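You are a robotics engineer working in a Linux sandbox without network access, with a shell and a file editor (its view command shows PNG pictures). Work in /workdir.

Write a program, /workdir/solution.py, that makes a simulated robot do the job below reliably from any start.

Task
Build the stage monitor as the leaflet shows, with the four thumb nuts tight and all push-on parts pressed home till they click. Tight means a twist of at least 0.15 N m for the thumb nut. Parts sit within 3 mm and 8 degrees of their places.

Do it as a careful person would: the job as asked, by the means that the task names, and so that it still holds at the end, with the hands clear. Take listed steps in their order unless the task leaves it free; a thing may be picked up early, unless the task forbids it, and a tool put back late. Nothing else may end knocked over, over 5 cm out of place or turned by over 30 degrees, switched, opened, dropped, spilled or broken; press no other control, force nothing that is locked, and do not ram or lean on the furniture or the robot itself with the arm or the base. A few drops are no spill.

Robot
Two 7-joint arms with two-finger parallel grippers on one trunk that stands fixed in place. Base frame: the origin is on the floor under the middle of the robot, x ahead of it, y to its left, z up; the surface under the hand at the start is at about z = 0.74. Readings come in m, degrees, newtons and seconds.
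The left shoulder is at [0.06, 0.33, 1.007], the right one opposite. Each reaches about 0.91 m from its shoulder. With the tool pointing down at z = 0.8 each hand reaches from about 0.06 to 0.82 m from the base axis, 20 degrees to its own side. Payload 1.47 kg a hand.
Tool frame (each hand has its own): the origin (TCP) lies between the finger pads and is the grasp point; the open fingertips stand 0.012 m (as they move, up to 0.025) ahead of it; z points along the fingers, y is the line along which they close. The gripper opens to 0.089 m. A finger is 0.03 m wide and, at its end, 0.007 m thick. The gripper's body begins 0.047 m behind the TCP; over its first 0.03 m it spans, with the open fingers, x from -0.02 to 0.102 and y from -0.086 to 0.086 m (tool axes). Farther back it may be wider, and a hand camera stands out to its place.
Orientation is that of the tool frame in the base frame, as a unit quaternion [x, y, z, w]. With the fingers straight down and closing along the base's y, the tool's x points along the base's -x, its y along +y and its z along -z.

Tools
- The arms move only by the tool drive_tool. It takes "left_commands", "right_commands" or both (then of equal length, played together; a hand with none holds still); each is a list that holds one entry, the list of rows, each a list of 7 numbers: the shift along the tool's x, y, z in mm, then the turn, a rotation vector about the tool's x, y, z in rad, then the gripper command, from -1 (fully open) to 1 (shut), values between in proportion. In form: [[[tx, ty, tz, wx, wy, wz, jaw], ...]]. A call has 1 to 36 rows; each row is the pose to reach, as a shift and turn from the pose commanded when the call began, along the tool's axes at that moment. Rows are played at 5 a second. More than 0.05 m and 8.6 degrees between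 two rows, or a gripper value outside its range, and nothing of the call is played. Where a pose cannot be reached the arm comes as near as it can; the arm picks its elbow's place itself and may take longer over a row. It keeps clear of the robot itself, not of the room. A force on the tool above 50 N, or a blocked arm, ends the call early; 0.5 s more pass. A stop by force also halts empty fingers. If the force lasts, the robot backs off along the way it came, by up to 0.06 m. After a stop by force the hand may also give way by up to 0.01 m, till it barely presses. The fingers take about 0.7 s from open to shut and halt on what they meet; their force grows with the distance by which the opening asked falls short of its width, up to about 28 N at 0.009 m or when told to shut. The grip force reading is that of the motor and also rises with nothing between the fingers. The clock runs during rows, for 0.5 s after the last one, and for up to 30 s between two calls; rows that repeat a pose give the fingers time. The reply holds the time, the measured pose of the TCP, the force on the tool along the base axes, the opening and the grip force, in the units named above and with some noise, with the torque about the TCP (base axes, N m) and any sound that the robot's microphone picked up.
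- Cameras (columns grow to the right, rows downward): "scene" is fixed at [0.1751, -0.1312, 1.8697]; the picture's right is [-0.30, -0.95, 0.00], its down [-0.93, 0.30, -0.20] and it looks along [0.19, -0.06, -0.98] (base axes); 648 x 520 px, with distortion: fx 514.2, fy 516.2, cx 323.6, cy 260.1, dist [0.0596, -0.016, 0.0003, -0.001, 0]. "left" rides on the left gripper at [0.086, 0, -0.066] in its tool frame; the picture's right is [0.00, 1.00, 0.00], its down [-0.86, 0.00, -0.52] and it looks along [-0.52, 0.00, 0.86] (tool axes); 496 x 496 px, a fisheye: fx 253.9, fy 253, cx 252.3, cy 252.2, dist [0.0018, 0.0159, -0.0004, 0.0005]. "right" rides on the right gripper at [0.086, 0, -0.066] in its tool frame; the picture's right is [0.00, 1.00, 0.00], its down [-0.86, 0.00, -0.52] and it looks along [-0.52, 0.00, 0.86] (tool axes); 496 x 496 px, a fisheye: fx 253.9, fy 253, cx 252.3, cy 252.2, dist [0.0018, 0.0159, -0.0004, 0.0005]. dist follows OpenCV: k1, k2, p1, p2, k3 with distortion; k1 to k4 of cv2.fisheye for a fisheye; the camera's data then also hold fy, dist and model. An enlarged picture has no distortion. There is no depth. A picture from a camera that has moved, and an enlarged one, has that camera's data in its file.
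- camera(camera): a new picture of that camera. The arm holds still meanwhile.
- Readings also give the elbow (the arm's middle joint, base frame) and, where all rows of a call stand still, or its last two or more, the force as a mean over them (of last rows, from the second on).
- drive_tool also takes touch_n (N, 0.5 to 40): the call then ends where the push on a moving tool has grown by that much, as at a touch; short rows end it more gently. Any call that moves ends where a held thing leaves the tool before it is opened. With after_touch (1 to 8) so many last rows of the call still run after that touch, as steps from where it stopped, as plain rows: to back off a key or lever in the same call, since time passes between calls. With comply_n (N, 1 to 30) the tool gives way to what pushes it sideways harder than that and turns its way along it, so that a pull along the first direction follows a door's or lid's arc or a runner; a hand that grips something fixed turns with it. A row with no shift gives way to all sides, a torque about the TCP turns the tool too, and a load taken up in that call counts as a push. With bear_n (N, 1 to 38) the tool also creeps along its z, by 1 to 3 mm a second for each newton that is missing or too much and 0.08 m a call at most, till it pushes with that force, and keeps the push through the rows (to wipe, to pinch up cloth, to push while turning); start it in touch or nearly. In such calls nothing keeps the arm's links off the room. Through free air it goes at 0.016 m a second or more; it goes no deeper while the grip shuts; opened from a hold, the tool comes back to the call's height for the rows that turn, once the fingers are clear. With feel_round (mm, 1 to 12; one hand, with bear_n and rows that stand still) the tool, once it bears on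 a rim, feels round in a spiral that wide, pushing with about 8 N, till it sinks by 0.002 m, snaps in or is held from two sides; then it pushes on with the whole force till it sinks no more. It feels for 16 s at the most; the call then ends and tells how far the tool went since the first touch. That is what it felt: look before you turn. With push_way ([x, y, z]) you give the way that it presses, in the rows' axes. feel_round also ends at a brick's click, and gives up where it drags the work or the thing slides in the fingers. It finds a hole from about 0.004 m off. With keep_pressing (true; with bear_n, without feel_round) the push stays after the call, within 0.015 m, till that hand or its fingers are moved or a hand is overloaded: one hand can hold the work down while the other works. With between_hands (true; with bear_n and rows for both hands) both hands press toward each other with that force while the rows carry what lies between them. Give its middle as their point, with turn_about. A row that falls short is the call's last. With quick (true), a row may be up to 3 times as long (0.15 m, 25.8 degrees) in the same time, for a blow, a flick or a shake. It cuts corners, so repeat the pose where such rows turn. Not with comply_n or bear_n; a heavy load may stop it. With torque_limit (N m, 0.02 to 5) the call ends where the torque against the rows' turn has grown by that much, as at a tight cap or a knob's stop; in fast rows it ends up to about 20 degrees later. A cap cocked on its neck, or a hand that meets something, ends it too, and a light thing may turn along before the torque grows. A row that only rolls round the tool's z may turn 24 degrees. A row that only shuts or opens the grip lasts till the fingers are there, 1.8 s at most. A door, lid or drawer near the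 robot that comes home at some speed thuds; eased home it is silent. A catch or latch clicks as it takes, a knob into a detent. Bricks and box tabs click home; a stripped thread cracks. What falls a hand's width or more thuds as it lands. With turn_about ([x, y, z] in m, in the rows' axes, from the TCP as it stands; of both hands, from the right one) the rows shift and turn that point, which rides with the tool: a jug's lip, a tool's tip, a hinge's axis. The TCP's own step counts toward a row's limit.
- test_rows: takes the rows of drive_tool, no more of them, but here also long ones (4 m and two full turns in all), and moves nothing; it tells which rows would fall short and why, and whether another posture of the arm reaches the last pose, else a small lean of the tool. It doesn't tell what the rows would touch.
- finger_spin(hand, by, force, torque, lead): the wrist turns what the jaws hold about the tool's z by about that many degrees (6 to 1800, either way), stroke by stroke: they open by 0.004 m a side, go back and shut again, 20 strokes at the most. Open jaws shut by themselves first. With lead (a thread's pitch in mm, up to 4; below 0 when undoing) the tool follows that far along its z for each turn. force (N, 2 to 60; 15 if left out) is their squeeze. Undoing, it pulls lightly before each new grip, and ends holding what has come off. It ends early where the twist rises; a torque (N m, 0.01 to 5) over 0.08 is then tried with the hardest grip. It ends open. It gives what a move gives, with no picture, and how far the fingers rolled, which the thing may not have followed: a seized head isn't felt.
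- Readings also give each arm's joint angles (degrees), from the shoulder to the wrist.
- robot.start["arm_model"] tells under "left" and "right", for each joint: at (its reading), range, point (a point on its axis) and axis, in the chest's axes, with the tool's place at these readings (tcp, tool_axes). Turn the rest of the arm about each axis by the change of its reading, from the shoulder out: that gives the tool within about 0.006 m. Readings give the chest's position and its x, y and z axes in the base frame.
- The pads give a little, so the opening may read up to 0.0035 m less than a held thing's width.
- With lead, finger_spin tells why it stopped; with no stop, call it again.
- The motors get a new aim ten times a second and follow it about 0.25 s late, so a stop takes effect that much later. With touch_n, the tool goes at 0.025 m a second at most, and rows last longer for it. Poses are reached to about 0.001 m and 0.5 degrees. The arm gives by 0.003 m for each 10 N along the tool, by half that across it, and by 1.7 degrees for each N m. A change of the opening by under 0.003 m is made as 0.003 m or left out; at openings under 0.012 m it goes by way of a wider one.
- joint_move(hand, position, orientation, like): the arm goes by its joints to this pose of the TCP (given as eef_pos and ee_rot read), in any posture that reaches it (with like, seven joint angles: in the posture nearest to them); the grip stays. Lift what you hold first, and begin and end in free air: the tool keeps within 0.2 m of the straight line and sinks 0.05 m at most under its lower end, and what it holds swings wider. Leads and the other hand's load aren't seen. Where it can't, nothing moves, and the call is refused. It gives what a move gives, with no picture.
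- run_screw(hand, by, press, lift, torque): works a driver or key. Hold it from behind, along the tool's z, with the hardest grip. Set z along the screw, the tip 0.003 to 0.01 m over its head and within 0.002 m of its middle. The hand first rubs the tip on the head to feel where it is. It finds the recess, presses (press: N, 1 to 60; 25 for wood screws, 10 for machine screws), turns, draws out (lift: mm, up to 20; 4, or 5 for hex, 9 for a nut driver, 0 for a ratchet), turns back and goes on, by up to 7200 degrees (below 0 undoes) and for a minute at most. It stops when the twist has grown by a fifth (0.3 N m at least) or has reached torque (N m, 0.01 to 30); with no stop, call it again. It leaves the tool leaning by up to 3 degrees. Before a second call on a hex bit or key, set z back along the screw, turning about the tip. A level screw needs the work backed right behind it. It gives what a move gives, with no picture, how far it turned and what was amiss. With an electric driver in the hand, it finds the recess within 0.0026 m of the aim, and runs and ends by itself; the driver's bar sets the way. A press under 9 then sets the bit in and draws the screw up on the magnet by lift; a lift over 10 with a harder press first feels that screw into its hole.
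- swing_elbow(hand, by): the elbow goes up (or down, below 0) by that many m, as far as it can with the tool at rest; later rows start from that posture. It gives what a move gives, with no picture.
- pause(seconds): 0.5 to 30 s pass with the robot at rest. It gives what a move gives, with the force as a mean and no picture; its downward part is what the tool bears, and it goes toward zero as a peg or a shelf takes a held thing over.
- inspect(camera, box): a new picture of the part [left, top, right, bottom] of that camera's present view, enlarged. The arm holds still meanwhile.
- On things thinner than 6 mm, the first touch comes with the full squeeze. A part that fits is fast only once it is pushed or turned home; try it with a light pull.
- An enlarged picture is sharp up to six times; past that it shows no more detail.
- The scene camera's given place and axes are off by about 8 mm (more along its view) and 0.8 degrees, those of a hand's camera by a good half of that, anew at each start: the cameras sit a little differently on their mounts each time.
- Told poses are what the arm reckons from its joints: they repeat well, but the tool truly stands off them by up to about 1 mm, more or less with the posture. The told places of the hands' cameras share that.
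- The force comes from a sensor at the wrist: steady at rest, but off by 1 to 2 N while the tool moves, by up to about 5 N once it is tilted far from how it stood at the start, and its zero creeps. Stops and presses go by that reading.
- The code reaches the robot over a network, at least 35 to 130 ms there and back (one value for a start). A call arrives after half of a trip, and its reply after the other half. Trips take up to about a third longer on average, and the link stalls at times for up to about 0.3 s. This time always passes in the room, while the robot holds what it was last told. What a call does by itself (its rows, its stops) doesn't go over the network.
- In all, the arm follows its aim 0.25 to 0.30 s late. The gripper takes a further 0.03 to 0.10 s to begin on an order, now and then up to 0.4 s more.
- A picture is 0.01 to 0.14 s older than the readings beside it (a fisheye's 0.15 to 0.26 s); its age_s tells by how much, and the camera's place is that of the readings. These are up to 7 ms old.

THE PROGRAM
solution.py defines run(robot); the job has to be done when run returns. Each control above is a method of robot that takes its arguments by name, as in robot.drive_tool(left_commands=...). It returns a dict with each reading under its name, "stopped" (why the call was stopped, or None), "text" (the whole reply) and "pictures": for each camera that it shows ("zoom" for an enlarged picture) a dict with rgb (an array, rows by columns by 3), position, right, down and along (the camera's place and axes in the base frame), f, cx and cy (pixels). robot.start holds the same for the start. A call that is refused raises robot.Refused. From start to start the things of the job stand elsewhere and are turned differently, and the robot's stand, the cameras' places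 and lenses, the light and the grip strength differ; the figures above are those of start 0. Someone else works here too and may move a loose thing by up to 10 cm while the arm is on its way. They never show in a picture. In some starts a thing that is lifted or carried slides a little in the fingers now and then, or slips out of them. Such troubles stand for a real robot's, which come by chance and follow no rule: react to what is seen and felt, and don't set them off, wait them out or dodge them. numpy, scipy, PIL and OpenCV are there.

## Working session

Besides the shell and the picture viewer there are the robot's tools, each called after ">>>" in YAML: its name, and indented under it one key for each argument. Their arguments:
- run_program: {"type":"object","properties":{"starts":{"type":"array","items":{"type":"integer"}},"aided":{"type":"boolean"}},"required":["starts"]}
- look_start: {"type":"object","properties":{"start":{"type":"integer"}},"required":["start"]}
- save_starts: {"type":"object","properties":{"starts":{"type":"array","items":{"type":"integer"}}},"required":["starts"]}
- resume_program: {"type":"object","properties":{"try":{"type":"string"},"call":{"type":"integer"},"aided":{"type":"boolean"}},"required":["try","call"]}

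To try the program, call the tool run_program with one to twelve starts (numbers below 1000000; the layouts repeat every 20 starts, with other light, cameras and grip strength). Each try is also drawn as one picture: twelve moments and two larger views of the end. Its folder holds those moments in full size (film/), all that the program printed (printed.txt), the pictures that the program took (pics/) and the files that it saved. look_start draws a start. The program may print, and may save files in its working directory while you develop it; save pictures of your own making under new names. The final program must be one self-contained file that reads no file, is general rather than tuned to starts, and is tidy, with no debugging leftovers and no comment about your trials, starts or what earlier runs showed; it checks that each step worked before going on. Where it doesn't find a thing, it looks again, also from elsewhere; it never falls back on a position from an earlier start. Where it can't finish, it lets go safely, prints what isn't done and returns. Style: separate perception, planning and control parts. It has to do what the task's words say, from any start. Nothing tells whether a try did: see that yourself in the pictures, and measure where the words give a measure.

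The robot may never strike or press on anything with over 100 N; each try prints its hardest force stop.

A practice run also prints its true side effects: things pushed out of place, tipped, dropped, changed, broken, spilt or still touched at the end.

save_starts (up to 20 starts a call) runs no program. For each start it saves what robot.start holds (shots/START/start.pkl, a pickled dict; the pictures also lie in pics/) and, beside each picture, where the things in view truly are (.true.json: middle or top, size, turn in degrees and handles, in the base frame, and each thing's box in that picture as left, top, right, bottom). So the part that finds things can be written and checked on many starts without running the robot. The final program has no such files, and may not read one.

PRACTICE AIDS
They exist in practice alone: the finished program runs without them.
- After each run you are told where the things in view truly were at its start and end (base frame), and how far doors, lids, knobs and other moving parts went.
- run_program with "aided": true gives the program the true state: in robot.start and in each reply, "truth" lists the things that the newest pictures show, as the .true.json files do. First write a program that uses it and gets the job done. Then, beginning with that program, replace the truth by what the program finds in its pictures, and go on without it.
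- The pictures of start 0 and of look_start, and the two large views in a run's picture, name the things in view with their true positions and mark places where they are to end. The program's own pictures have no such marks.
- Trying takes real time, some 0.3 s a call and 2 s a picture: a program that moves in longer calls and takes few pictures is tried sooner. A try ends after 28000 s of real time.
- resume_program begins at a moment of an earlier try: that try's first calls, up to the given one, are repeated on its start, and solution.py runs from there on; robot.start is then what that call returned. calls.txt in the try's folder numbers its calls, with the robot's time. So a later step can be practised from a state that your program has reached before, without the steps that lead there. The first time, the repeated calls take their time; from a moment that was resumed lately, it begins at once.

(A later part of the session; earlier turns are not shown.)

```bash
cd /workdir && wc -l src/*.py && cat src/d2_plan.py
```

```text
   112 src/a_geometry.py
   351 src/b_things.py
   201 src/c1_view.py
   188 src/c2_find.py
   220 src/c3_bench.py
    93 src/d1_kin.py
   406 src/d2_plan.py
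   197 src/e_hand.py
   157 src/f_scout.py
   347 src/g_job.py
  2272 total
class Relief:
    """The height of everything on the table, on a grid of millimetres."""

    CORNER, SHAPE = np.array([0.0, -1.0]), (1500, 1000)
    MARGIN_COSTS = {1: 3.0, 3: 1.0, 5: 0.3, 9: 0.0}  # of passing things so many mm away

    def __init__(self, pieces):
        heights = np.full(self.SHAPE, TABLE, np.float32)
        for piece in sorted(pieces, key=lambda piece: piece[:, 2].max()):
            hull = cv2.convexHull(np.int32((piece[:, :2] - self.CORNER) / MM * 16))
            cv2.fillConvexPoly(heights, hull, float(piece[:, 2].max()), shift=4)
        self.heights = heights
        self.widened = {
            margin: cv2.dilate(heights, cv2.getStructuringElement(cv2.MORPH_ELLIPSE, (2 * margin + 1,) * 2))
            for margin in self.MARGIN_COSTS}

    def cells(self, points):
        columns, rows = np.moveaxis(np.rint((points[..., :2] - self.CORNER) / MM).astype(int), -1, 0)
        return np.clip(rows, 0, self.SHAPE[0] - 1), np.clip(columns, 0, self.SHAPE[1] - 1)

    def lifts(self, poses, shape):
        """For each margin and pose, how far the shape must be lifted to be clear of everything."""
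        points = np.array([pose(shape) for pose in poses])
        cells = self.cells(points)
        return np.array([(heights[cells] - points[..., 2]).max(1)
                         for heights in self.widened.values()])

    def room(self, level):
        """For each cell, how far it is from anything that stands higher than the level."""
        return cv2.distanceTransform(np.uint8(self.heights < level + 2 * MM), cv2.DIST_L2, 5) * MM

    def free_spot(self, tray):
        """The point of a tray's floor that is farthest from everything in it."""
        points = tray.pose(block(range(-110, 61, 5), range(-90, 91, 5), (5,)))
        return points[self.room(TRAY_FLOOR)[self.cells(points)].argmax()]


def skin(pieces, spacing):
    """Points all over the surfaces of convex pieces, about that far apart."""
    points = []
    for piece in pieces:
        for a, b, c in piece[ConvexHull(piece, qhull_options="QJ").simplices]:
            n = int(np.linalg.norm([b - a, c - b, a - c], axis=1).max() / spacing) + 1
            points += [a + (b - a) * i / n + (c - a) * j / n
                       for i in range(n + 1) for j in range(n + 1 - i)]
    points = np.array(points)
    return points[np.unique(np.rint(points / spacing * 1.5), axis=0, return_index=True)[1]]


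@cache
def hand_shape(*gaps):
    """Points on the hand with its fingers at each of the openings."""
    fingers = [finger_pieces(gap) for gap in gaps]
    return np.vstack([skin(HAND_BODY, 0.018), *(skin(pieces[4:], 0.012) for pieces in fingers),
                      *(skin(pieces[:4], 0.007) for pieces in fingers),
                      *(piece for pieces in fingers for piece in pieces)])


@dataclass
class Grip:
    """A way to hold a thing, in the thing's frame."""
    axes: np.ndarray  # of the tool
    hold: np.ndarray  # the point on which the pads close
    width: float  # of the thing there
    depth: float  # how far the fingertips reach past the hold
    offset: float = 0.0  # of the hold from the middle of the pads
    spare: float = 10 * MM  # how much wider than the thing the fingers come and go
    cost: float = 0.0
    give: float = 4.5 * MM  # how much less than the width the opening may read

    @property
    def on_pad(self):
        """The hold in the tool's frame."""
        return np.array([self.offset, 0, fingertip(self.width) - self.depth])

    @cached_property
    def tool(self):
        return Pose(self.hold - self.axes @ self.on_pad, self.axes)

    @property
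    def gap(self):
        return self.width + self.spare


@dataclass
class Stance:
    """A place for the tool of one side, which has to stay higher by lift to be clear."""
    side: str
    tool: Pose
    joints: np.ndarray
    lift: float
    cost: float


@dataclass
class Move:
    """A way for one hand to take a thing from one place to another."""
    thing: Thing
    grip: Grip
    pick: Stance
    put: Stance
    cost: float

    @property
    def hold(self):
        """The point on which the pads close, in the thing's frame."""
        return self.thing.pose.local(self.pick.tool(self.grip.on_pad))

    @property
    def aim(self):
        """The thing's pose at the end."""
        return self.put.tool @ self.pick.tool.inverse() @ self.thing.pose


def cheapest_first(choices):
    return sorted(choices, key=lambda choice: choice.cost)


PAD_OFFSETS, SPARES = (0, 4, -4, 8, -8, 11, -11), (10, 6)  # mm


def grips(thing):
    """The ways to hold a thing as it lies in which it can be fitted."""
    kind, found = thing.kind, []
    lying = 45 < thing.tilt < 135 and not kind.circle
    base = 90 if lying else 0 if thing.tilt < 90 else 180
    for heading, lean, offset, deeper, spare in itertools.product(
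            kind.headings, (0, 12, -12, 18, -18, 25, -25, 40, 55), PAD_OFFSETS,
            (0, 4, -2) if lying else (0, -2.5, -4.7), SPARES):
        cost = (abs(lean) / (80 if lying else 12) + (offset / 11) ** 2 * (0.6 if lying else 1.5)
                + (0.1 if deeper > 0 else deeper ** 2 / (5 if kind is GASKET else 10))
                + (10 - spare) * 0.2)
        found.append(Grip(facing(heading, base + lean), np.array(kind.hold) * MM, kind.width,
                          kind.depth + deeper * MM, offset * MM, spare * MM, cost))
    return cheapest_first(found)


def end_grips(thing):
    """The ways to pinch a round thing that lies on its side from end to end."""
    kind = thing.kind
    if kind.symmetry or not 45 < thing.tilt < 135:
        return []
    return [Grip(facing(0, roll=roll), kind.middle, 2 * kind.middle[2], depth * MM, offset * MM,
                 spare * MM, 1.5 + (4.5 - depth) / 2 + (offset / 11) ** 2 + (10 - spare) * 0.2)
            for roll in (90, -90) for depth in (4.5, 3, 1.5, 0)
            for offset in PAD_OFFSETS for spare in SPARES]


def flat_grips(bar):
    """The ways to take a lying bar from above, with its legs toward the tool's -y."""
    axes = facing(bar.pose.heading)
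    axes = bar.pose.R.T @ (axes if axes[:, 1] @ bar.pose.axis > 0 else turn_z(180) @ axes)
    return [Grip(axes, np.array([along * np.sign(axes[0, 0]), 0, BAR.hold[2]]) * MM, BAR.width,
                 depth * MM, 0, spare * MM, abs(along - 22) / 25 + (7 - depth) / 4 + (10 - spare) * 0.2)
            for along in (22, 32, 42, -22, -32, -42) for depth in (7, 4, 2.5) for spare in SPARES]


def alike(kind, pose):
    """The poses that the kind's symmetry makes the same as this one."""
    if not kind.symmetry and abs(pose.axis[2]) < 0.9:
        level = unit(np.cross(UP, pose.axis))
        pose = Pose(pose.p, np.transpose([level, np.cross(pose.axis, level), pose.axis]))
    return [pose @ Pose(R=turn_z(angle)) for angle in range(0, 360, kind.symmetry or 15)]


def stances(arm, relief, tools, shape, leeway=0.0, slant=0.12):
    """Those of the tool's poses in which the shape is clear, if lifted by leeway at most.

    slant is the sine of the steepest closing line that is allowed.
    """
    tools = [tool for tool in tools if abs(tool.R[2, 1]) < slant and tool.axis[2] < 0.2]
    if not tools:
        return []
    lifts = np.maximum(relief.lifts(tools, shape) + 0.8 * MM, 0)
    costs = np.array([*Relief.MARGIN_COSTS.values()])[:, None] + lifts / max(leeway, MM)
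    costs[lifts > leeway] = np.inf
    clear = [(tool, lifts[costs[:, k].argmin(), k], costs[:, k].min())
             for k, tool in enumerate(tools) if np.isfinite(costs[:, k].min())]
    if not clear:
        return []
    joints, strain = arm.postures([tool.shifted(UP * rise) for rise in (0, 0.07) for tool, _, _ in clear])
    strain = strain.reshape(2, -1).max(0)
    strain[~(abs(joints[:len(clear), 6] - joints[len(clear):, 6]) < 60)] = np.inf
    return [Stance(arm.side, tool, q, lift, cost + load)
            for (tool, lift, cost), q, load in zip(clear, joints, strain) if np.isfinite(load)]


def sight_line(grip):
    """Points between the camera and a thing that is about to be gripped, in the tool's frame."""
    return np.linspace(grip.on_pad, LENS - (0, 0, 0.025), 16)[3:]


def arch_over(heights):
    """The lowest heights that are nowhere under the given ones and have no dip."""
    count = len(heights)
    corners = ConvexHull(np.r_[np.c_[np.arange(count), heights], [[0, 0], [count - 1, 0]]]).vertices
    corners = np.sort(corners[corners < count])
    return np.interp(np.arange(count), corners, heights[corners])


class Planner:
    """Chooses hands, grips and ways that keep clear of what the bench is known to hold."""

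    def __init__(self, arms, bench):
        self.arms, self.bench = arms, bench
        self.chance, self.daring = np.random.default_rng(0), 0.0

    def whim(self):
        """A random cost that grows with daring, so that a failed way is not tried over and over."""
        return self.daring * self.chance.random()

    def sides(self, point):
        """The hands in the order of their nearness to a point, each with a cost for using it."""
        across = self.bench.cabinet.local(point)[1]
        near, far = ("left", "right") if across > 0 else ("right", "left")
        return {near: 0.0, far: 2.0} if abs(across) < 0.22 and point[0] > 0.34 else {near: 0.0}

    def picks(self, thing, ways, relief):
        """Yields each of the grips, in order, with its cost and stances for each hand that can."""
        kind, poses = thing.kind, alike(thing.kind, thing.pose)
        for grip in cheapest_first(ways):
            shape = np.vstack([hand_shape(grip.width, grip.gap), sight_line(grip)])
            free_to_level = not kind.symmetry and abs(grip.axes[2, 1]) < 0.5
            for side, cost in self.sides(thing.middle).items():
                found = stances(self.arms[side], relief, [pose @ grip.tool for pose in poses], shape,
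                                1.2 * MM, slant=0.12 if free_to_level else 0.6)
                yield grip, [replace(pick, cost=pick.cost + cost + self.whim()) for pick in found]

    def move(self, thing, picks, goal, leeway, relief, bound):
        """The cheapest way, at less cost than bound, to take the thing to the goal in one grip."""
        found = None
        for grip, choices in picks:
            if grip.cost > bound - 0.3:
                break
            if not choices:
                continue
            tools = [pose @ grip.tool for pose in alike(thing.kind, goal)]
            for put in stances(self.arms[choices[0].side], relief, tools,
                               hand_shape(grip.width, grip.gap), leeway):
                put.cost += self.whim()
                for pick in choices:
                    cost = grip.cost + pick.cost + put.cost + abs(pick.joints - put.joints).max() / 400
                    if cost < bound:
                        found, bound = Move(thing, grip, pick, put, cost), cost
        return found

    def to_seat(self, things, seat):
        """The best way to take one of the things straight to the seat, or None."""
        found, bound = None, 8 + 3 * self.daring
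        for thing in things:
            relief = Relief(self.bench.pieces(without=thing))
            picks = self.picks(thing, grips(thing), relief)
            if move := self.move(thing, picks, seat, thing.kind.leeway, relief, bound):
                found, bound = move, move.cost
        return found

    def free_spots(self, kind, relief):
        """The freest point of each tray, first of the one that the kind comes in."""
        trays = sorted(self.bench.trays.values(), key=lambda tray: tray.kind is not TRAYS[kind.side])
        return map(relief.free_spot, trays)

    def detour(self, thing, seat):
        """A move to a free spot from which the thing is easier to take to its seat, or None.

        A thing that is upside down may need two of these.
        """
        kind, found, bound = thing.kind, None, np.inf
        relief = Relief(self.bench.pieces(without=thing))
        rests = [(tilt, lift) for tilt, lift in (*kind.rests, *kind.tumbles)
                 if not lift and (tilt == 0 or 65 < tilt < 100)]
        picks = [pick for pick in self.picks(thing, grips(thing) + end_grips(thing), relief) if pick[1]]
        leeway = (12 if kind.size < 0.02 and thing.tilt > 135 else 3) * MM  # the leaning pads are wider
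        for spot in self.free_spots(kind, relief):
            for rest in rests:
                poses = list(resting_poses(kind, rest, spot))
                for pose in poses[::len(poses) // 8 or 1]:
                    laid = Thing(kind, pose)
                    first = self.move(thing, picks, pose, leeway, relief, min(bound, 12 + 3 * self.daring))
                    second = first and self.move(laid, self.picks(laid, grips(laid), relief), seat,
                                                 kind.leeway, relief, min(bound - first.cost, 6))
                    if second:
                        found, bound = first, first.cost + second.cost
                    elif thing.tilt > 135:
                        found = found or first
            if found:
                break
        return found

    def rescue(self, thing):
        """A move that takes a round thing out of a tight corner to a free spot, or None.

        It is taken like a ball, from any side, and may turn as the fingers shut.
        """
        kind, relief = thing.kind, Relief(self.bench.pieces(without=thing))
        ball, width = Thing(kind, Pose(thing.middle - kind.middle)), 2 * kind.size
        ways = [replace(grip, hold=kind.middle, width=width, give=width - 6 * MM) for grip in grips(ball)]
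        for spot in () if kind.symmetry else self.free_spots(kind, relief):
            goal = ball.pose.shifted(spot - thing.foot)
            if move := self.move(ball, self.picks(ball, ways, relief), goal, 6 * MM, relief, 15):
                return replace(move, thing=thing)
        return None

    def free_stance(self, side, tool):
        joints, strain = self.arms[side].postures([tool])
        return Stance(side, tool, joints[0], 0, strain[0])

    def relay(self, bar, seat):
        """Two moves for a lying bar: one hand holds it up, the other takes it to its seat."""
        relief = Relief(self.bench.pieces(without=bar))
        giver = next(iter(self.sides(bar.middle)))
        taker, heading = ("right", 0) if giver == "left" else ("left", 180)
        offer = self.free_stance(giver, Pose(MEETING, facing(heading, roll=-45)))
        for grip in sorted(flat_grips(bar), key=lambda grip: grip.cost + self.whim()):
            picks = stances(self.arms[giver], relief, [bar.pose @ grip.tool],
                            hand_shape(BAR.width, grip.gap), (0.5 + self.daring) * MM)
            if not picks:
                continue
            offered = Thing(BAR, offer.tool @ grip.tool.inverse())
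            hold = np.array(BAR.hold) * (-np.sign(grip.hold[0]), 1, 1) * MM
            other = Grip(facing(180 if grip.axes[0, 0] > 0 else 0), hold, BAR.width, BAR.depth)
            take = self.free_stance(taker, offered.pose @ other.tool)
            puts = stances(self.arms[taker], relief, [pose @ other.tool for pose in alike(BAR, seat)],
                           hand_shape(BAR.width, other.gap), BAR.leeway)
            if puts and np.isfinite(offer.cost + take.cost):
                put = min(puts, key=lambda put: put.cost + abs(put.joints - take.joints).max() / 400)
                return Move(bar, grip, picks[0], offer, 0), Move(offered, other, take, put, 0)
        return None

    def spare_place(self, side, thing, held):
        """A free spot for a thing as it is held, and the arm's joint angles above that."""
        spot = Relief(self.bench.pieces()).free_spot(self.bench.trays[TRAYS[side]])
        pose = thing.pose.shifted(spot - thing.foot)
        return pose, self.gate(side, pose @ held.inverse(), 0)[1]

    def pressing(self, kind, place, side):
        """The best stance with the fingertips on a part that is home, if need be of the other side."""
        seat, relief = self.bench.seat(place), Relief(self.bench.pieces())
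        top = seat(UP * kind.corners[:, 2].max()) + UP * fingertip(kind.press_gap)
        tools = [Pose(top, facing(seat.heading + heading)) for heading in range(0, 360, 15)]
        shape = hand_shape(kind.press_gap) - (0, 0, MM)
        found = [stance for arm in self.arms.values() for stance in stances(arm, relief, tools, shape)]
        if not found:
            raise Mishap("the fingers cannot get onto it")

        def cost(stance):
            narrow = kind is BAR and abs(stance.tool.R[:, 0] @ seat.R[:, 0]) > 0.75  # they might roll off
            return stance.cost + 1.5 * (stance.side != side) + 3 * narrow + self.whim()

        return min(found, key=cost)

    def route(self, side, start, joints, goal, goal_joints, shape):
        """Poses that carry the shape from start to goal, low but clear of everything between.

        The way bows toward the shoulder as far as the arm's reach needs.
        """
        arm = self.arms[side]
        count = 3 * int(max(np.linalg.norm(goal.p - start.p) / 0.03,
                            np.linalg.norm(goal_joints - joints) / 6) + 2) + 1
        postures = np.linspace(joints, goal_joints, count)
        turns = arm.forward(postures)[1]
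        turns[[0, -1]] = start.R, goal.R
        relief = Relief([piece for piece in self.bench.pieces() if piece[:, 2].max() < 1.1])
        bulge = np.outer(np.sin(np.linspace(0, np.pi, count)), unit((arm.shoulder - goal.p) * (1, 1, 0)))

        def bowed(bow):
            places = np.linspace(start.p, goal.p, count) + bow * bulge
            lifts = relief.lifts(list(map(Pose, places, turns)), shape)[-1] + 0.018
            places[:, 2] = arch_over(places[:, 2] + np.maximum(lifts, 0))
            return places[::3]

        def shortfalls(places):
            return np.isinf(arm.strain(arm.solve(places, turns[::3], postures[::3]))).sum()

        places = bowed(0)
        if shortfalls(places):
            places = min(map(bowed, np.arange(0, 0.17, 0.04)), key=shortfalls)
        corners = [start, *map(Pose, places, turns[::3]), goal]
        return [pose for a, b in zip(corners, corners[1:]) for pose in line(a, b, 0.04)]

    def gate(self, side, pose, gap):
        """A reachable pose like this one, high enough to swing to, and its joint angles."""
        arm = self.arms[side]
        pose = pose.shifted(UP * max(SWING_HEIGHT - pose(hand_shape(gap))[:, 2].min(), 0))
        inward = unit((arm.shoulder - pose.p) * (1, 1, 0))
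        found = arm.easiest([pose.shifted(inward * distance) for distance in np.arange(0, 0.2, 0.025)])
        if found is None:
            raise Mishap(f"the {side} hand cannot get there")
        return found

    def parking(self, side):
        """A pose that leaves the cabinet and the far tray to the other hand, and its joint angles."""
        middle = self.bench.cabinet.p[1] if self.bench.cabinet else -0.2
        place = (0.3, 0.52, 1.05) if side == "left" else (0.3, middle - 0.43, 1.05)
        return self.gate(side, Pose(place, facing(180)), 0)

    def vantage(self, side, target, heading, height):
        """A pose that looks down on the target, leaning as far as need be, and its joints; or None."""
        arm, R = self.arms[side], facing(heading)
        axis = np.cross(unit((target - arm.shoulder) * (1, 1, 0)), UP)
        leans = [turn(axis * np.radians(lean)) for lean in range(0, 41, 8)]
        poses = [Pose(target + lean @ (UP * (height - target[2]) / lean[2, 2] - 0.02 * R[:, 0]), lean @ R)
                 for lean in leans]
        lifts = Relief(self.bench.pieces()).lifts(poses, hand_shape(0, FULL_GAP))[-1]
        return arm.easiest([pose for pose, lift in zip(poses, lifts) if lift < -0.03])
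```

```bash
cd /workdir && cat src/e_hand.py
```

```text
# ======================================================================================
# Control
# ======================================================================================

class Hand:
    """Moves one arm and its gripper, and keeps their latest readings."""

    def __init__(self, robot, side):
        self.robot, self.side = robot, side
        self.arm, self.camera = Arm(robot.start, side), Camera(robot, side)
        self.jaw, self.clicks, self.parked = -1.0, 0, False
        self.read(robot.start)
        self.aim = self.pose  # the pose that was last commanded

    def read(self, reply):
        self.pose = Pose(reply[f"{self.side}_eef_pos"],
                         Rotation.from_quat(reply[f"{self.side}_ee_rot"]).as_matrix())
        self.joints = np.array(reply[f"{self.side}_joint angles"])
        self.gap = reply[f"{self.side}_finger_gap"]
        self.clicks += sum(text.count("snap") for text in reply["text"].splitlines()
                           if text.startswith("heard"))

    def order(self, control, aim, **arguments):
        """Calls a control that leads to aim, if that is known; tells why it stopped early, if so."""
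        try:
            reply = getattr(self.robot, control)(**arguments)
        except self.robot.Refused as refusal:
            if control == "joint_move":
                self.arm.refusals.append(aim.p)
            raise Refusal(f"the {self.side} arm refused a move: {refusal}") from refusal
        self.read(reply)
        stopped = reply["stopped"] or ("out of reach" if "out of reach" in reply["text"] else "")
        self.aim = self.pose if stopped or aim is None else aim
        return stopped

    def drive(self, poses, **options):
        """Goes through the poses; tells why it stopped early, if so."""
        empty = self.jaw < 1 or self.gap < 3 * MM
        while poses:
            batch = poses[:36]
            steps = [self.aim.inverse() @ pose for pose in batch]
            rows = [[*(step.p / MM).tolist(), *Rotation.from_matrix(step.R).as_rotvec().tolist(),
                     self.jaw] for step in steps]
            stopped = self.order("drive_tool", None if "bear_n" in options else batch[-1],
                                 **{f"{self.side}_commands": [rows]}, **options)
            if empty and "left the tool" in stopped:
                # What open fingers have pressed on counts as held till they leave it.
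                nearest = np.argmin([np.linalg.norm(pose.p - self.pose.p) for pose in batch])
                poses, empty = poses[nearest:], False
            elif stopped:
                return stopped
            else:
                poses = poses[36:]
        return ""

    def expect(self, stopped, *reasons):
        """Tells whether a move stopped early for one of the reasons; any other is a mishap."""
        if stopped and not any(reason in stopped for reason in reasons):
            raise Mishap(f"the {self.side} hand's move ended early: {stopped}")
        return bool(stopped)

    def follow(self, poses):
        """Goes through the poses in free air and comes to rest."""
        goal = poses[-1]
        for tolerance in (1.5 * MM, 6 * MM):
            self.expect(self.drive([*poses, goal]))
            if np.linalg.norm(self.pose.p - goal.p) < tolerance:
                return
            # A push leaves the commanded pose off the one that was read; in free air they agree.
            self.aim, poses = self.pose, line(self.pose, goal, 0.03)
        raise Mishap(f"the {self.side} hand fell short of its aim")

    def glide(self, goal, step=0.03):
        self.follow(line(self.aim, goal, step))

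    def swing(self, goal, joints):
        self.expect(self.order("joint_move", goal, hand=self.side, like=joints.tolist(),
                               position=goal.p.tolist(),
                               orientation=Rotation.from_matrix(goal.R).as_quat().tolist()))

    def feel(self, goal, force, step=3 * MM):
        """Moves toward the goal till it is there or pushes with the force; tells if it touched."""
        stopped = self.drive([*line(self.aim, goal, step), goal], touch_n=force)
        return self.expect(stopped, "changed by as much", "passed its limit")

    def feel_round(self, force, radius):
        """Bears down and circles till the load drops into its hole."""
        self.drive([self.aim] * 3, bear_n=force, feel_round=radius / MM,
                   push_way=(-UP @ self.aim.R).tolist())

    def push_down(self, force):
        """Pushes slowly up to the force or, with None, up to the arm's own limit of 50 N."""
        poses = [self.aim.shifted(-UP * depth) for depth in np.linspace(0, 0.045, 36)]
        stopped = self.drive(poses, **({"touch_n": force} if force else {}))
        self.expect(stopped, "changed by as much", "passed its limit", "blocked")

    def set_gap(self, gap):
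        self.jaw = float(np.clip(1 - 2 * gap / FULL_GAP, -1, 1))
        self.drive([self.aim] * 2)

    def holds(self, grip):
        return self.jaw == 1 and -grip.give < self.gap - grip.width < 2.5 * MM

    def screw(self, torque, pitch):
        """Turns what is between the fingers clockwise for a while; tells if the torque was reached."""
        stopped = self.order("finger_spin", None, hand=self.side, by=1800, force=15, torque=torque,
                             lead=pitch)
        self.jaw = float(np.clip(1 - 2 * self.gap / FULL_GAP, -1, 1))
        return self.expect(stopped, "torque asked")

    def look(self):
        self.order("pause", self.aim, seconds=0.5)
        return self.camera.glance(self.pose, self.gap)

    @property
    def shape(self):
        return hand_shape(round(self.gap, 3))

    @property
    def is_low(self):
        return self.pose(self.shape)[:, 2].min() < SWING_HEIGHT - 0.01


class Crew:
    """Both hands; moves them about the bench, one at a time."""

    def __init__(self, robot, bench):
        self.bench = bench
        self.hands = {side: Hand(robot, side) for side in TRAYS}
        self.planner = Planner({side: hand.arm for side, hand in self.hands.items()}, bench)
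        self.working = self.hands["right"]

    @property
    def clicks(self):
        return sum(hand.clicks for hand in self.hands.values())

    def call(self, side):
        """The hand of that side, with the other one out of its way."""
        for hand in self.hands.values():
            if hand.side != side and not hand.parked:
                self.swing(hand, *self.planner.parking(hand.side))
                hand.parked = True
        self.working = self.hands[side]
        self.working.parked = False
        return self.working

    def carry(self, hand, goal, joints, load=()):
        """Goes to the goal over whatever is in the way; load holds points of what the hand holds."""
        shape = np.vstack([hand.shape, np.reshape(load, (-1, 3))])
        hand.follow(self.planner.route(hand.side, hand.aim, hand.joints, goal, joints, shape))

    def lower(self, hand, goal, joints, load=()):
        """Like carry, but feels its way down at the end; tells whether it touched something."""
        self.carry(hand, goal.shifted(UP * 0.03), joints, load)
        return hand.feel(goal, 8, 5 * MM)

    def rise(self, hand):
        if hand.is_low:
            self.carry(hand, *self.planner.gate(hand.side, hand.aim, round(hand.gap, 3)))

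    def back_off(self, hand):
        """Draws a hand gently out of what it has met: up, along its fingers or toward its shoulder."""
        for way in (UP, -hand.pose.axis, unit(hand.arm.shoulder - hand.pose.p)):
            with suppress(Mishap):
                if not hand.is_low or not hand.feel(hand.pose.shifted(way * 0.04), 15, 5 * MM):
                    return

    def swing(self, hand, goal, joints):
        self.rise(hand)
        hand.swing(goal, joints)

    def approach(self, stance, gap):
        """Brings the empty hand well above the stance, with that opening."""
        hand = self.call(stance.side)
        self.rise(hand)
        hand.set_gap(gap)
        hand.swing(*self.planner.gate(stance.side, stance.tool, gap))
        return hand

    def look_at(self, target, heading, height, side=None):
        """A camera after a look down on the target, or None if no arm can get there."""
        for side in [side] if side else self.planner.sides(target):
            if vantage := self.planner.vantage(side, target, heading, height):
                hand = self.call(side)
                with suppress(Refusal):
                    self.swing(hand, *vantage)
                    hand.look()
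                    return hand.camera
        return None

    def look_round(self, target, count):
        """Yields a camera after each of so many close looks at the target from different sides."""
        cameras = (self.look_at(target, heading, max(target[2] + 0.15, 0.955))
                   for heading in (180, 60, -60, 120, -120, 0))
        return itertools.islice(filter(None, cameras), count)
```

```bash
cd /workdir && cat src/d1_kin.py && cat src/g_job.py
```

```text
# ======================================================================================
# Planning
# ======================================================================================

SWING_HEIGHT = CABINET_TOP + 0.08  # an empty hand stays above this when it moves by its joints
MEETING = (0.42, 0.0, 0.98)  # where one hand passes a thing to the other


class Mishap(Exception):
    """A step did not go as planned."""


class Refusal(Mishap):
    """The robot did not begin a move."""


class Arm:
    """The joint chain of one arm, to foresee which poses it reaches and in what posture."""

    def __init__(self, start, side):
        model = start["arm_model"][side]
        chest = Pose(start["chest position"], np.transpose(start["chest axes"]))
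        self.side, self.mirror = side, 1 if side == "right" else -1
        self.rest, self.limits = np.array(model["at"]), np.array(model["range"])
        self.points, self.axes = chest(model["point"]), unit(model["axis"]) @ chest.R.T
        axes = Rotation.from_matrix(np.transpose(model["tool_axes"])).as_matrix()
        self.tool = chest @ Pose(model["tcp"], axes)
        self.shoulder = self.points[0]
        self.refusals = []  # places to which the robot found no way

    def forward(self, joints):
        """For rows of joint angles: the tool's place and axes, and each joint's point and axis."""
        R, p, points, axes = np.tile(np.eye(3), (len(joints), 1, 1)), 0, [], []
        for point, axis, angles in zip(self.points, self.axes, np.radians(joints - self.rest).T):
            points.append(R @ point + p)
            axes.append(R @ axis)
            K = np.cross(np.eye(3), axis)
            R = R @ (np.eye(3) + np.multiply.outer(np.sin(angles), K)
                     + np.multiply.outer(1 - np.cos(angles), K @ K))
            p = points[-1] - R @ point
        return R @ self.tool.p + p, R @ self.tool.R, np.stack(points, 1), np.stack(axes, 1)

    def solve(self, places, turns, joints):
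        """Joint angles near the given ones, the third kept, for rows of tool poses; else NaN."""
        joints, free, open_rows = joints.copy(), [0, 1, 3, 4, 5, 6], np.arange(len(joints))
        for _ in range(25):
            p, R, points, axes = self.forward(joints[open_rows])
            twists = Rotation.from_matrix(turns[open_rows] @ R.transpose(0, 2, 1)).as_rotvec()
            errors = np.c_[places[open_rows] - p, 0.3 * twists]
            J = np.dstack([np.cross(axes, p[:, None] - points), 0.3 * axes])[:, free]
            steps = np.degrees(np.linalg.solve(J @ J.transpose(0, 2, 1) + 1e-4 * np.eye(6),
                                               J @ errors[..., None])[..., 0])
            steps *= 25 / np.maximum(abs(steps).max(1, keepdims=True), 25)
            joints[np.ix_(open_rows, free)] += steps
            open_rows = open_rows[np.linalg.norm(errors, axis=1) > 3e-4]
            if not len(open_rows):
                break
        joints[open_rows] = np.nan
        return wrap(joints)

    def strain(self, joints):
        """0 for an easy posture, more near the joints' limits or a straight elbow, or infinite."""
        room = np.minimum(joints - self.limits[:, 0], self.limits[:, 1] - joints)
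        room[:, 3] = np.minimum(room[:, 3], (joints[:, 3] - 20) / 2)
        room = room.min(1)
        strain = np.maximum(30 - room, 0) ** 2 / 200 + abs(joints[:, 2]) / 45
        return np.where(room > 5, strain, np.inf)

    def postures(self, poses):
        """For each tool pose the easiest joint angles, and their strain."""
        swivels = np.array([0, -25, 25, -50, 50])
        places = np.repeat([pose.p for pose in poses], len(swivels), 0)
        turns = np.repeat([pose.R for pose in poses], len(swivels), 0)
        reach = places - 0.25 * turns[:, :, 2] - self.shoulder
        level = turns[:, :, 0] - turns[:, :, 2] * turns[:, 2:, 0] / (turns[:, 2:, 2] - 1.001)
        joints = np.tile([0.0, 0, 0, 110, 0, 70, 0], (len(places), 1))
        joints[:, 2] = np.tile(swivels, len(poses))
        joints[:, 0] = self.mirror * bearing(reach.T) - joints[:, 2]
        joints[:, 6] = wrap(self.mirror * (bearing(reach.T) - bearing(level.T)))
        joints = self.solve(places, turns, joints)
        refused = sum(np.linalg.norm(places - place, axis=1) < 0.2 for place in self.refusals)
        strain = (self.strain(joints) + 2 * refused).reshape(len(poses), -1)
        return joints[np.arange(len(poses)) * len(swivels) + strain.argmin(1)], strain.min(1)

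    def easiest(self, poses):
        """The first of the poses, or a much easier later one, with its joint angles; or None."""
        if not poses:
            return None
        joints, strain = self.postures(poses)
        choice = np.argmin(strain + np.arange(len(poses)))
        return (poses[choice], joints[choice]) if np.isfinite(strain[choice]) else None


@dataclass
class Load:
    """A part in a hand, and the move that it is on."""
    hand: Hand
    move: Move
    gripped: Pose  # in the tool's frame, as the fingers shut on it
    held: Pose  # likewise, as it was last seen

    @property
    def kind(self):
        return self.move.thing.kind

    @property
    def thing(self):
        return Thing(self.kind, self.hand.pose @ self.held)

    @property
    def is_held(self):
        return self.hand.holds(self.move.grip)

    @property
    def shape(self):
        return self.held(skin(self.kind.solid, 0.008))


class Carrier:
    """Takes loose parts up and puts them down, in their seats or elsewhere."""

    def __init__(self, crew, scout):
        self.crew, self.scout, self.bench, self.planner = crew, scout, crew.bench, crew.planner
        self.load, self.last_seen = None, None

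    def fetch(self, kind, place):
        """Takes up a part of the kind in a grip that can bring it to its seat."""
        for _ in range(5):
            self.scout.find([kind], self.last_seen)
            things, seat = self.bench.of_kind(kind), self.bench.seat(place)
            if not things:
                raise Mishap("it is nowhere to be seen")
            if move := self.planner.to_seat(things, seat):
                return self.pick(move)
            for thing in things if kind is BAR else ():
                if moves := self.planner.relay(thing, seat):
                    self.pick(moves[0])
                    return self.hand_over(moves[1])
            self.rearrange(things, seat)
        raise Mishap("it still lies awkwardly")

    def rearrange(self, things, seat):
        """Lays one of the things so that it is easier to take, or else takes a neighbour away."""
        neighbours = [other for other in self.bench.loose if other not in things
                      and np.linalg.norm(other.middle - things[0].middle)
                      < other.kind.size + things[0].kind.size + 0.01]
        for thing in things + neighbours:
            goal = seat if thing in things else self.bench.seat(thing.kind.seats[0])
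            if move := self.planner.detour(thing, goal) or self.planner.rescue(thing):
                self.pick(move)
                self.set_down(move.aim, move.put.joints)
                return self.scout.find([thing.kind], self.last_seen)
        self.last_seen = things[0].middle
        self.bench.distrust(things[0])
        raise Mishap("no hand can get a grip on it")

    def sight(self, hand, thing, views):
        """The thing as a new look shows it, together with the earlier views if they agree."""
        hand.look()
        view = hand.camera.close_up(thing)
        now = refine(thing, [*views, view], 4 * MM)
        if now.support < 0.7 * thing.support:
            now = best([now, refine(now, [view], 3 * MM, rise=0.3)])
        if now.support > max(0.55 * thing.support, 0.3):
            views.append(view)
            return Thing(thing.kind, now.pose, thing.support)
        if views and self.planner.daring:  # it was seen a moment ago; a wall or a rim may now hide it
            return thing
        raise Mishap("it is no longer where it was")

    def pick(self, move):
        """Comes down on a loose thing, following it by sight, and grips it."""
        thing, grip, views = move.thing, move.grip, []
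        hold = thing.pose(move.hold)

        def tool_for(now):
            twist = now.pose.R @ thing.pose.R.T
            spin = turn_z(np.degrees(np.arctan2(twist[1, 0] - twist[0, 1], twist[0, 0] + twist[1, 1])))
            return Pose(now.pose(move.hold), spin) @ move.pick.tool.shifted(-hold)

        self.last_seen = thing.middle
        hand = self.crew.approach(move.pick, grip.gap)
        try:
            now = self.sight(hand, thing, views)
            clear = thing.top[2] - hold[2] + grip.depth + 0.012
            if self.crew.lower(hand, tool_for(now).shifted(UP * clear), move.pick.joints):
                raise Mishap("the hand met something on the way down")
            now = self.sight(hand, now, views)
        finally:
            self.bench.forget(thing)
        if is_reversed(now, views[-1]):
            self.bench.loose.append(now.reversed)
            raise Mishap("it lies the other way up")
        tool = tool_for(now)
        if hand.feel(tool.shifted(UP * move.pick.lift), 5):
            if hand.pose.p[2] > tool.p[2] + 3.5 * MM:
                raise Mishap("the fingers met something on the way down")
            hand.glide(hand.pose.shifted(UP * MM))
        self.grip(hand, now, move)

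    def grip(self, hand, thing, move):
        """Shuts the fingers on the thing, which centres it between them."""
        hand.set_gap(0)
        if not hand.holds(move.grip):
            hand.set_gap(move.grip.gap)
            self.bench.distrust(thing)
            raise Mishap("the fingers did not close on it")
        held = hand.pose.inverse() @ thing.pose
        held = held.shifted((0, -held(move.hold)[1], 0))
        self.load = Load(hand, move, held, held)

    def lower(self, pose, joints):
        """Takes the load to that pose; tells whether it touched something on the way down."""
        load = self.load
        touched = self.crew.lower(load.hand, pose @ load.held.inverse(), joints, load.shape)
        self.check_load()
        return touched

    def check_load(self):
        if not self.load.is_held:
            raise Mishap("it slipped out of the fingers")

    def sight_load(self, spread, margin=0.3):
        """Takes anew how the load sits in the fingers, from where the hand has just looked.

        That it has slid far is believed only if this fits better by the margin.
        """
        load = self.load
        thing = Thing(load.kind, load.hand.pose @ load.gripped)
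        view = load.hand.camera.close_up(thing)
        pivot = load.hand.pose @ Pose(load.move.grip.on_pad)
        now = adjust(thing, [view], pivot, spread, 3 * MM)
        if now.support < 0.55:
            slid = best(adjust(Thing(load.kind, thing.pose.shifted(-UP * slide * MM)), [view], pivot,
                               np.multiply(spread, 2), 5 * MM) for slide in (0, 3, 6))
            if now.support < 0.3 or slid.support > now.support + margin:
                now = slid
        if now.support < 0.3:
            raise Mishap("it has shifted in the fingers")
        load.held = load.hand.pose.inverse() @ now.pose

    def let_go(self):
        load, self.load = self.load, None
        self.last_seen = load.thing.middle
        load.hand.set_gap(load.move.grip.gap)

    def set_down(self, pose, joints):
        """Lays the load down at that pose, or on whatever it meets above it."""
        if not self.lower(pose.shifted(UP * 0.012), joints):
            self.load.hand.feel(self.load.hand.aim.shifted(-UP * 0.016), 4)
        self.let_go()

    def put_back(self):
        """Empties the hand: a part that it still holds goes back to where it lay."""
        if self.load and not self.load.is_held:
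            self.let_go()
        if load := self.load:
            pose, joints = load.move.thing.pose, load.move.pick.joints
            if pose.p[2] > SWING_HEIGHT:
                pose, joints = self.planner.spare_place(load.hand.side, load.thing, load.held)
            self.crew.call(load.hand.side)
            self.set_down(pose, joints)

    def hand_over(self, move):
        """Holds up the bar that is in one hand, and takes it with the other."""
        giver, hand = self.load, self.crew.hands[move.pick.side]
        self.crew.carry(giver.hand, giver.move.put.tool, giver.move.put.joints, giver.shape)
        self.check_load()
        giver.hand.look()
        self.sight_load((3, 1, 1, 10, 3, 1))
        giver.hand.glide(giver.move.aim @ giver.held.inverse())
        standoff, thing, views = move.pick.tool @ Pose((0, 0, -0.09)), giver.thing, []
        hand.parked = False
        hand.set_gap(move.grip.gap)
        hand.swing(standoff, move.pick.joints)
        try:
            for back in (0.03, 0):
                hand.look()
                views.append(hand.camera.close_up(thing))
                thing = adjust(thing, views, move.pick.tool, (3, 3, 3, 4, 2, 2), 4 * MM)
                if hand.feel(thing.pose @ move.grip.tool @ Pose((0, 0, -back)), 5, 5 * MM):
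                    raise Mishap("the taking hand met something")
            self.grip(hand, thing, move)
        except Mishap:
            hand.glide(standoff)
            raise
        giver.hand.set_gap(giver.move.grip.gap)
        giver.hand.glide(giver.hand.aim @ Pose((0, 0, -0.07)))
        self.crew.call(hand.side)

    def insert(self, place):
        """Lets the load down into its seat and lets go."""
        load, bench = self.load, self.bench
        hand, kind, put = load.hand, load.kind, load.move.put
        aim = bench.cabinet.inverse() @ load.move.aim
        for attempt in range(5):
            if self.lower((bench.cabinet @ aim).shifted(UP * (kind.entry + 0.006)), put.joints):
                hand.glide(hand.pose.shifted(UP * 0.01))
            if not bench.sight_cabinet(hand.look(), bench.seat(place).p, [load.thing]):
                raise Mishap("the cabinet is not where it was")
            self.sight_load((2, 1, 1, 1.5, 4, 3), 0.05 if attempt % 2 else 0.3)
            tool = bench.cabinet @ aim @ load.held.inverse()
            enough = tool.p[2] + min(max(put.lift, kind.proud) + (2.5 + attempt) * MM, kind.play)
            hand.glide(tool.shifted(UP * (kind.entry + 0.003)))
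            hand.feel(tool.shifted(UP * (put.lift - 1.5 * MM)), 4, 2 * MM)
            if hand.pose.p[2] > enough and (attempt or kind is not GASKET):
                hand.feel_round(8, 3 * MM)
            self.check_load()
            if hand.pose.p[2] < enough:
                return self.let_go()
            hand.glide(hand.pose.at_height(tool.p[2] + kind.entry + 0.006))
        raise Mishap("it does not go into its seat")


class Builder:
    """Works through the leaflet: has each part put in its seat, fastens it and checks it."""

    TRIES = 9
    NUT_TORQUE, NUT_PITCH = 0.22, 0.8  # N m, and mm a turn
    PUSHES = (22, 38, None)  # N

    def __init__(self, robot):
        self.bench = Bench()
        self.crew = Crew(robot, self.bench)
        self.scout, self.planner = Scout(self.crew), self.crew.planner
        self.carrier = Carrier(self.crew, self.scout)
        self.to_do = [(kind, place) for kind in LEAFLET_ORDER for place in kind.seats]
        self.clicks_before = 0

    def build(self):
        if not self.persist("looking round", self.scout.get_bearings):
            return
        for step in list(self.to_do):
            if self.persist(step[0].name, self.fit, *step):
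                self.to_do.remove(step)
            elif step not in self.bench.built:
                return

    def persist(self, name, task, *step):
        """Tries a task, each time a little differently, till it works; tells whether it did."""
        for attempt in range(self.TRIES):
            self.planner.daring = 0.5 * attempt
            try:
                if attempt:
                    self.recover(step)
                task(*step)
                return True
            except (Mishap, ValueError, cv2.error) as mishap:  # a picture may also upset a fit
                print(f"{name}: {mishap}")
        return False

    def recover(self, step):
        """Frees the hands after a mishap, and finds out whether the step's part is in its seat."""
        self.carrier.put_back()
        self.crew.back_off(self.crew.working)
        if step in self.bench.built and not self.scout.confirm(*step):
            self.bench.built.remove(step)
        elif self.bench.cabinet_lost:
            self.scout.find_cabinet()

    def fit(self, kind, place):
        if (kind, place) not in self.bench.built:
            self.carrier.fetch(kind, place)
            self.clicks_before = self.crew.clicks
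            self.carrier.insert(place)
            self.bench.built.append((kind, place))
        if kind.press_gap is not None:
            self.fasten(kind, place)
        self.crew.rise(self.crew.working)
        self.examine(kind, place)

    def examine(self, kind, place):
        hand = self.crew.working
        if not (self.bench.sight_cabinet(hand.look(), self.bench.seat(place).p)
                and self.bench.shows_seated(hand.camera, kind, place)):
            raise Mishap("it is not to be seen in its seat")

    def fasten(self, kind, place):
        """Screws or presses home the part that stands in its seat, and gauges it by touch.

        A nut gets a second turn from a new grip, at the height that the gauge gives.
        """
        stance, seat = self.planner.pressing(kind, place, self.crew.working.side), self.bench.seat(place)
        hand = self.crew.approach(stance, kind.press_gap)
        self.examine(kind, place)
        home = stance.tool.shifted(self.bench.seat(place).p - seat.p)
        self.crew.carry(hand, home.shifted(UP * (kind.play + 0.01)), stance.joints)
        proud = self.gauge(hand, home)
        for _ in range(2 if kind is NUT else 1):
            if kind is not NUT:
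                self.press(hand)
            elif not self.tighten(hand, home.shifted(UP * proud)):
                if proud < 3 * MM:  # upside down, a nut slides down its stud and never bites
                    self.bench.built.remove((kind, place))
                    self.bench.loose.append(Thing(kind, self.bench.seat(place)).reversed)
                raise Mishap("it turns without getting tight")
            hand.glide(hand.pose.at_height(home.p[2] + proud + 5 * MM))
            home = hand.aim.at_height(home.p[2])
            hand.set_gap(kind.press_gap)
            proud = self.gauge(hand, home)
        if kind is not NUT and self.crew.clicks == self.clicks_before:
            raise Mishap("it did not click")
        if proud > 3 * MM:
            raise Mishap(f"it stands {proud / MM:.0f} mm too high")

    def gauge(self, hand, home):
        """How far above the pose home the fingertips touch what is under them."""
        if not hand.feel(hand.aim.at_height(home.p[2] - 5 * MM), 4, 2 * MM):
            raise Mishap("the fingertips do not find it")
        return hand.pose.p[2] - home.p[2]

    def press(self, hand):
        """Pushes harder and harder till the part has clicked."""
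        for force in self.PUSHES:
            hand.push_down(force)
            if self.crew.clicks > self.clicks_before:
                return

    def tighten(self, hand, top):
        """Runs a nut down and tells whether it got tight; at top the shut fingertips touch it."""
        hand.glide(top.shifted(UP * 5 * MM))
        hand.set_gap(NUT.width + 0.01)
        tool = top.shifted(-UP * 6 * MM)
        if hand.feel(tool, 5) and hand.pose.p[2] > tool.p[2] + 3 * MM:
            raise Mishap("the fingers do not get round it")
        return any(hand.screw(self.NUT_TORQUE, self.NUT_PITCH) for _ in range(4))

    def stand_clear(self):
        self.carrier.put_back()
        for hand in self.crew.hands.values():
            self.crew.rise(hand)


def run(robot):
    builder = Builder(robot)
    builder.build()
    builder.persist("letting go", builder.stand_clear)
    for kind, place in builder.to_do:
        state = "in its seat but not shown to be fast" if (kind, place) in builder.bench.built else "not fitted"
        print(f"Not done: the {kind.name} at {place[:2]} mm on the cabinet is {state}.")
```

```bash
cd /workdir && ls runs | tail -15; for s in 122 123 124 125 127 136 139; do echo "== $s"; grep -a -n "joint_move" runs/023_start$s/log.txt | grep -a -i "force\|limit\|blocked" | head -3 | cut -c1-420; done; sed -n 1,40p dev/probe.py
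```

```text
022_start119
022_start120
022_start121
023_start122
023_start123
023_start124
023_start125
023_start126
023_start127
023_start128
023_start129
023_start136
023_start137
023_start139
023_start141
== 122
== 123
== 124
== 125
== 127
== 136
== 139


# ---------------------------------------------------------------- dev probes
import base64 as _b64
def _f(v,n=1): return '['+' '.join('%.*f'%(n,x) for x in v)+']'
def _pp(P): return (P.p.copy(),P.R.copy())
def _wrap(owner,name,after=None,before=None):
    f=owner[name] if isinstance(owner,dict) else getattr(owner,name)
    def g(*a,**k):
        if before: before(*a,**k)
        t=_tm.process_time();r=f(*a,**k);_wrap.dt=_tm.process_time()-t
        if after: after(r,*a,**k)
        return r
    if isinstance(owner,dict): owner[name]=g
    else: setattr(owner,name,g)
def _viewinit(r,v,picture,tool,gap,mount,gains):
    v.n=Logged.me.n;note('view',tool=_pp(tool),gap=gap,mount=np.array(mount),gains=np.array(gains))
_wrap(View,'__init__',_viewinit)
_last=[]
def _adj(r,thing,views,pivot,spread,reach):
    import sys
    k=2
    while sys._getframe(k).f_code.co_name in('refine','<listcomp>','<genexpr>','best','g'): k+=1
    who=sys._getframe(k).f_code.co_name
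    if who!='triangulate': note('adjust',who=who,kind=thing.kind.name,views=[v.n for v in views],a=_pp(thing.pose),b=_pp(r.pose),pivot=_pp(pivot),spread=spread,reach=reach,support=r.support)
    _last.append(r)
    if who in('identify','check','search_racks','triangulate','shows_seated','find_tray'): return
    x=pivot.inverse()@r.pose@thing.pose.inverse()@pivot
    say(who,thing.kind.name,[v.n for v in views],'s%.2f'%r.support,_f(x.p*1e3),_f(Rotation.from_matrix(x.R).as_rotvec(degrees=True)),'at',_f(r.middle*1e3),'t%.0f'%r.tilt)
_wrap(globals(),'adjust',_adj)
def _seated(r,b,c,kind,place):
    off=lambda t:b.seat(place).local(t.middle)-kind.middle
    t=max(_last,key=lambda t:t.support-np.hypot(*off(t)[:2])/.02);say('seated',kind.name,Logged.me.n,r,'s%.2f'%t.support,_f(off(t)*1e3),'t%.1f'%t.tilt)
_wrap(Bench,'shows_seated',_seated,lambda *a:_last.clear())
_td=lambda t:'%s %s t%.0f s%.2f'%(t.kind.name,_f(t.middle*1e3,0),t.tilt,t.support)
def _tri(r,t,views,level):
    say('study',_td(t),[v.n for v in views],'->',_td(r),'%.1fs'%_wrap.dt);note('study',kind=t.kind.name,a=_pp(t.pose),b=_pp(r.pose),views=[v.n for v in views],level=level,support=r.support)
_wrap(globals(),'triangulate',_tri)
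_wrap(Bench,'admit',before=lambda b,t,v:b.built and say('admit',_td(t)))
_wrap(globals(),'calibrate',lambda r,*a:say('calib',_f(r[0][:3]*1e3),_f(np.degrees(r[0][3:]),2),_f(r[1].p*1e3),'%.2f'%r[1].heading,_f(r[2],2)))
```

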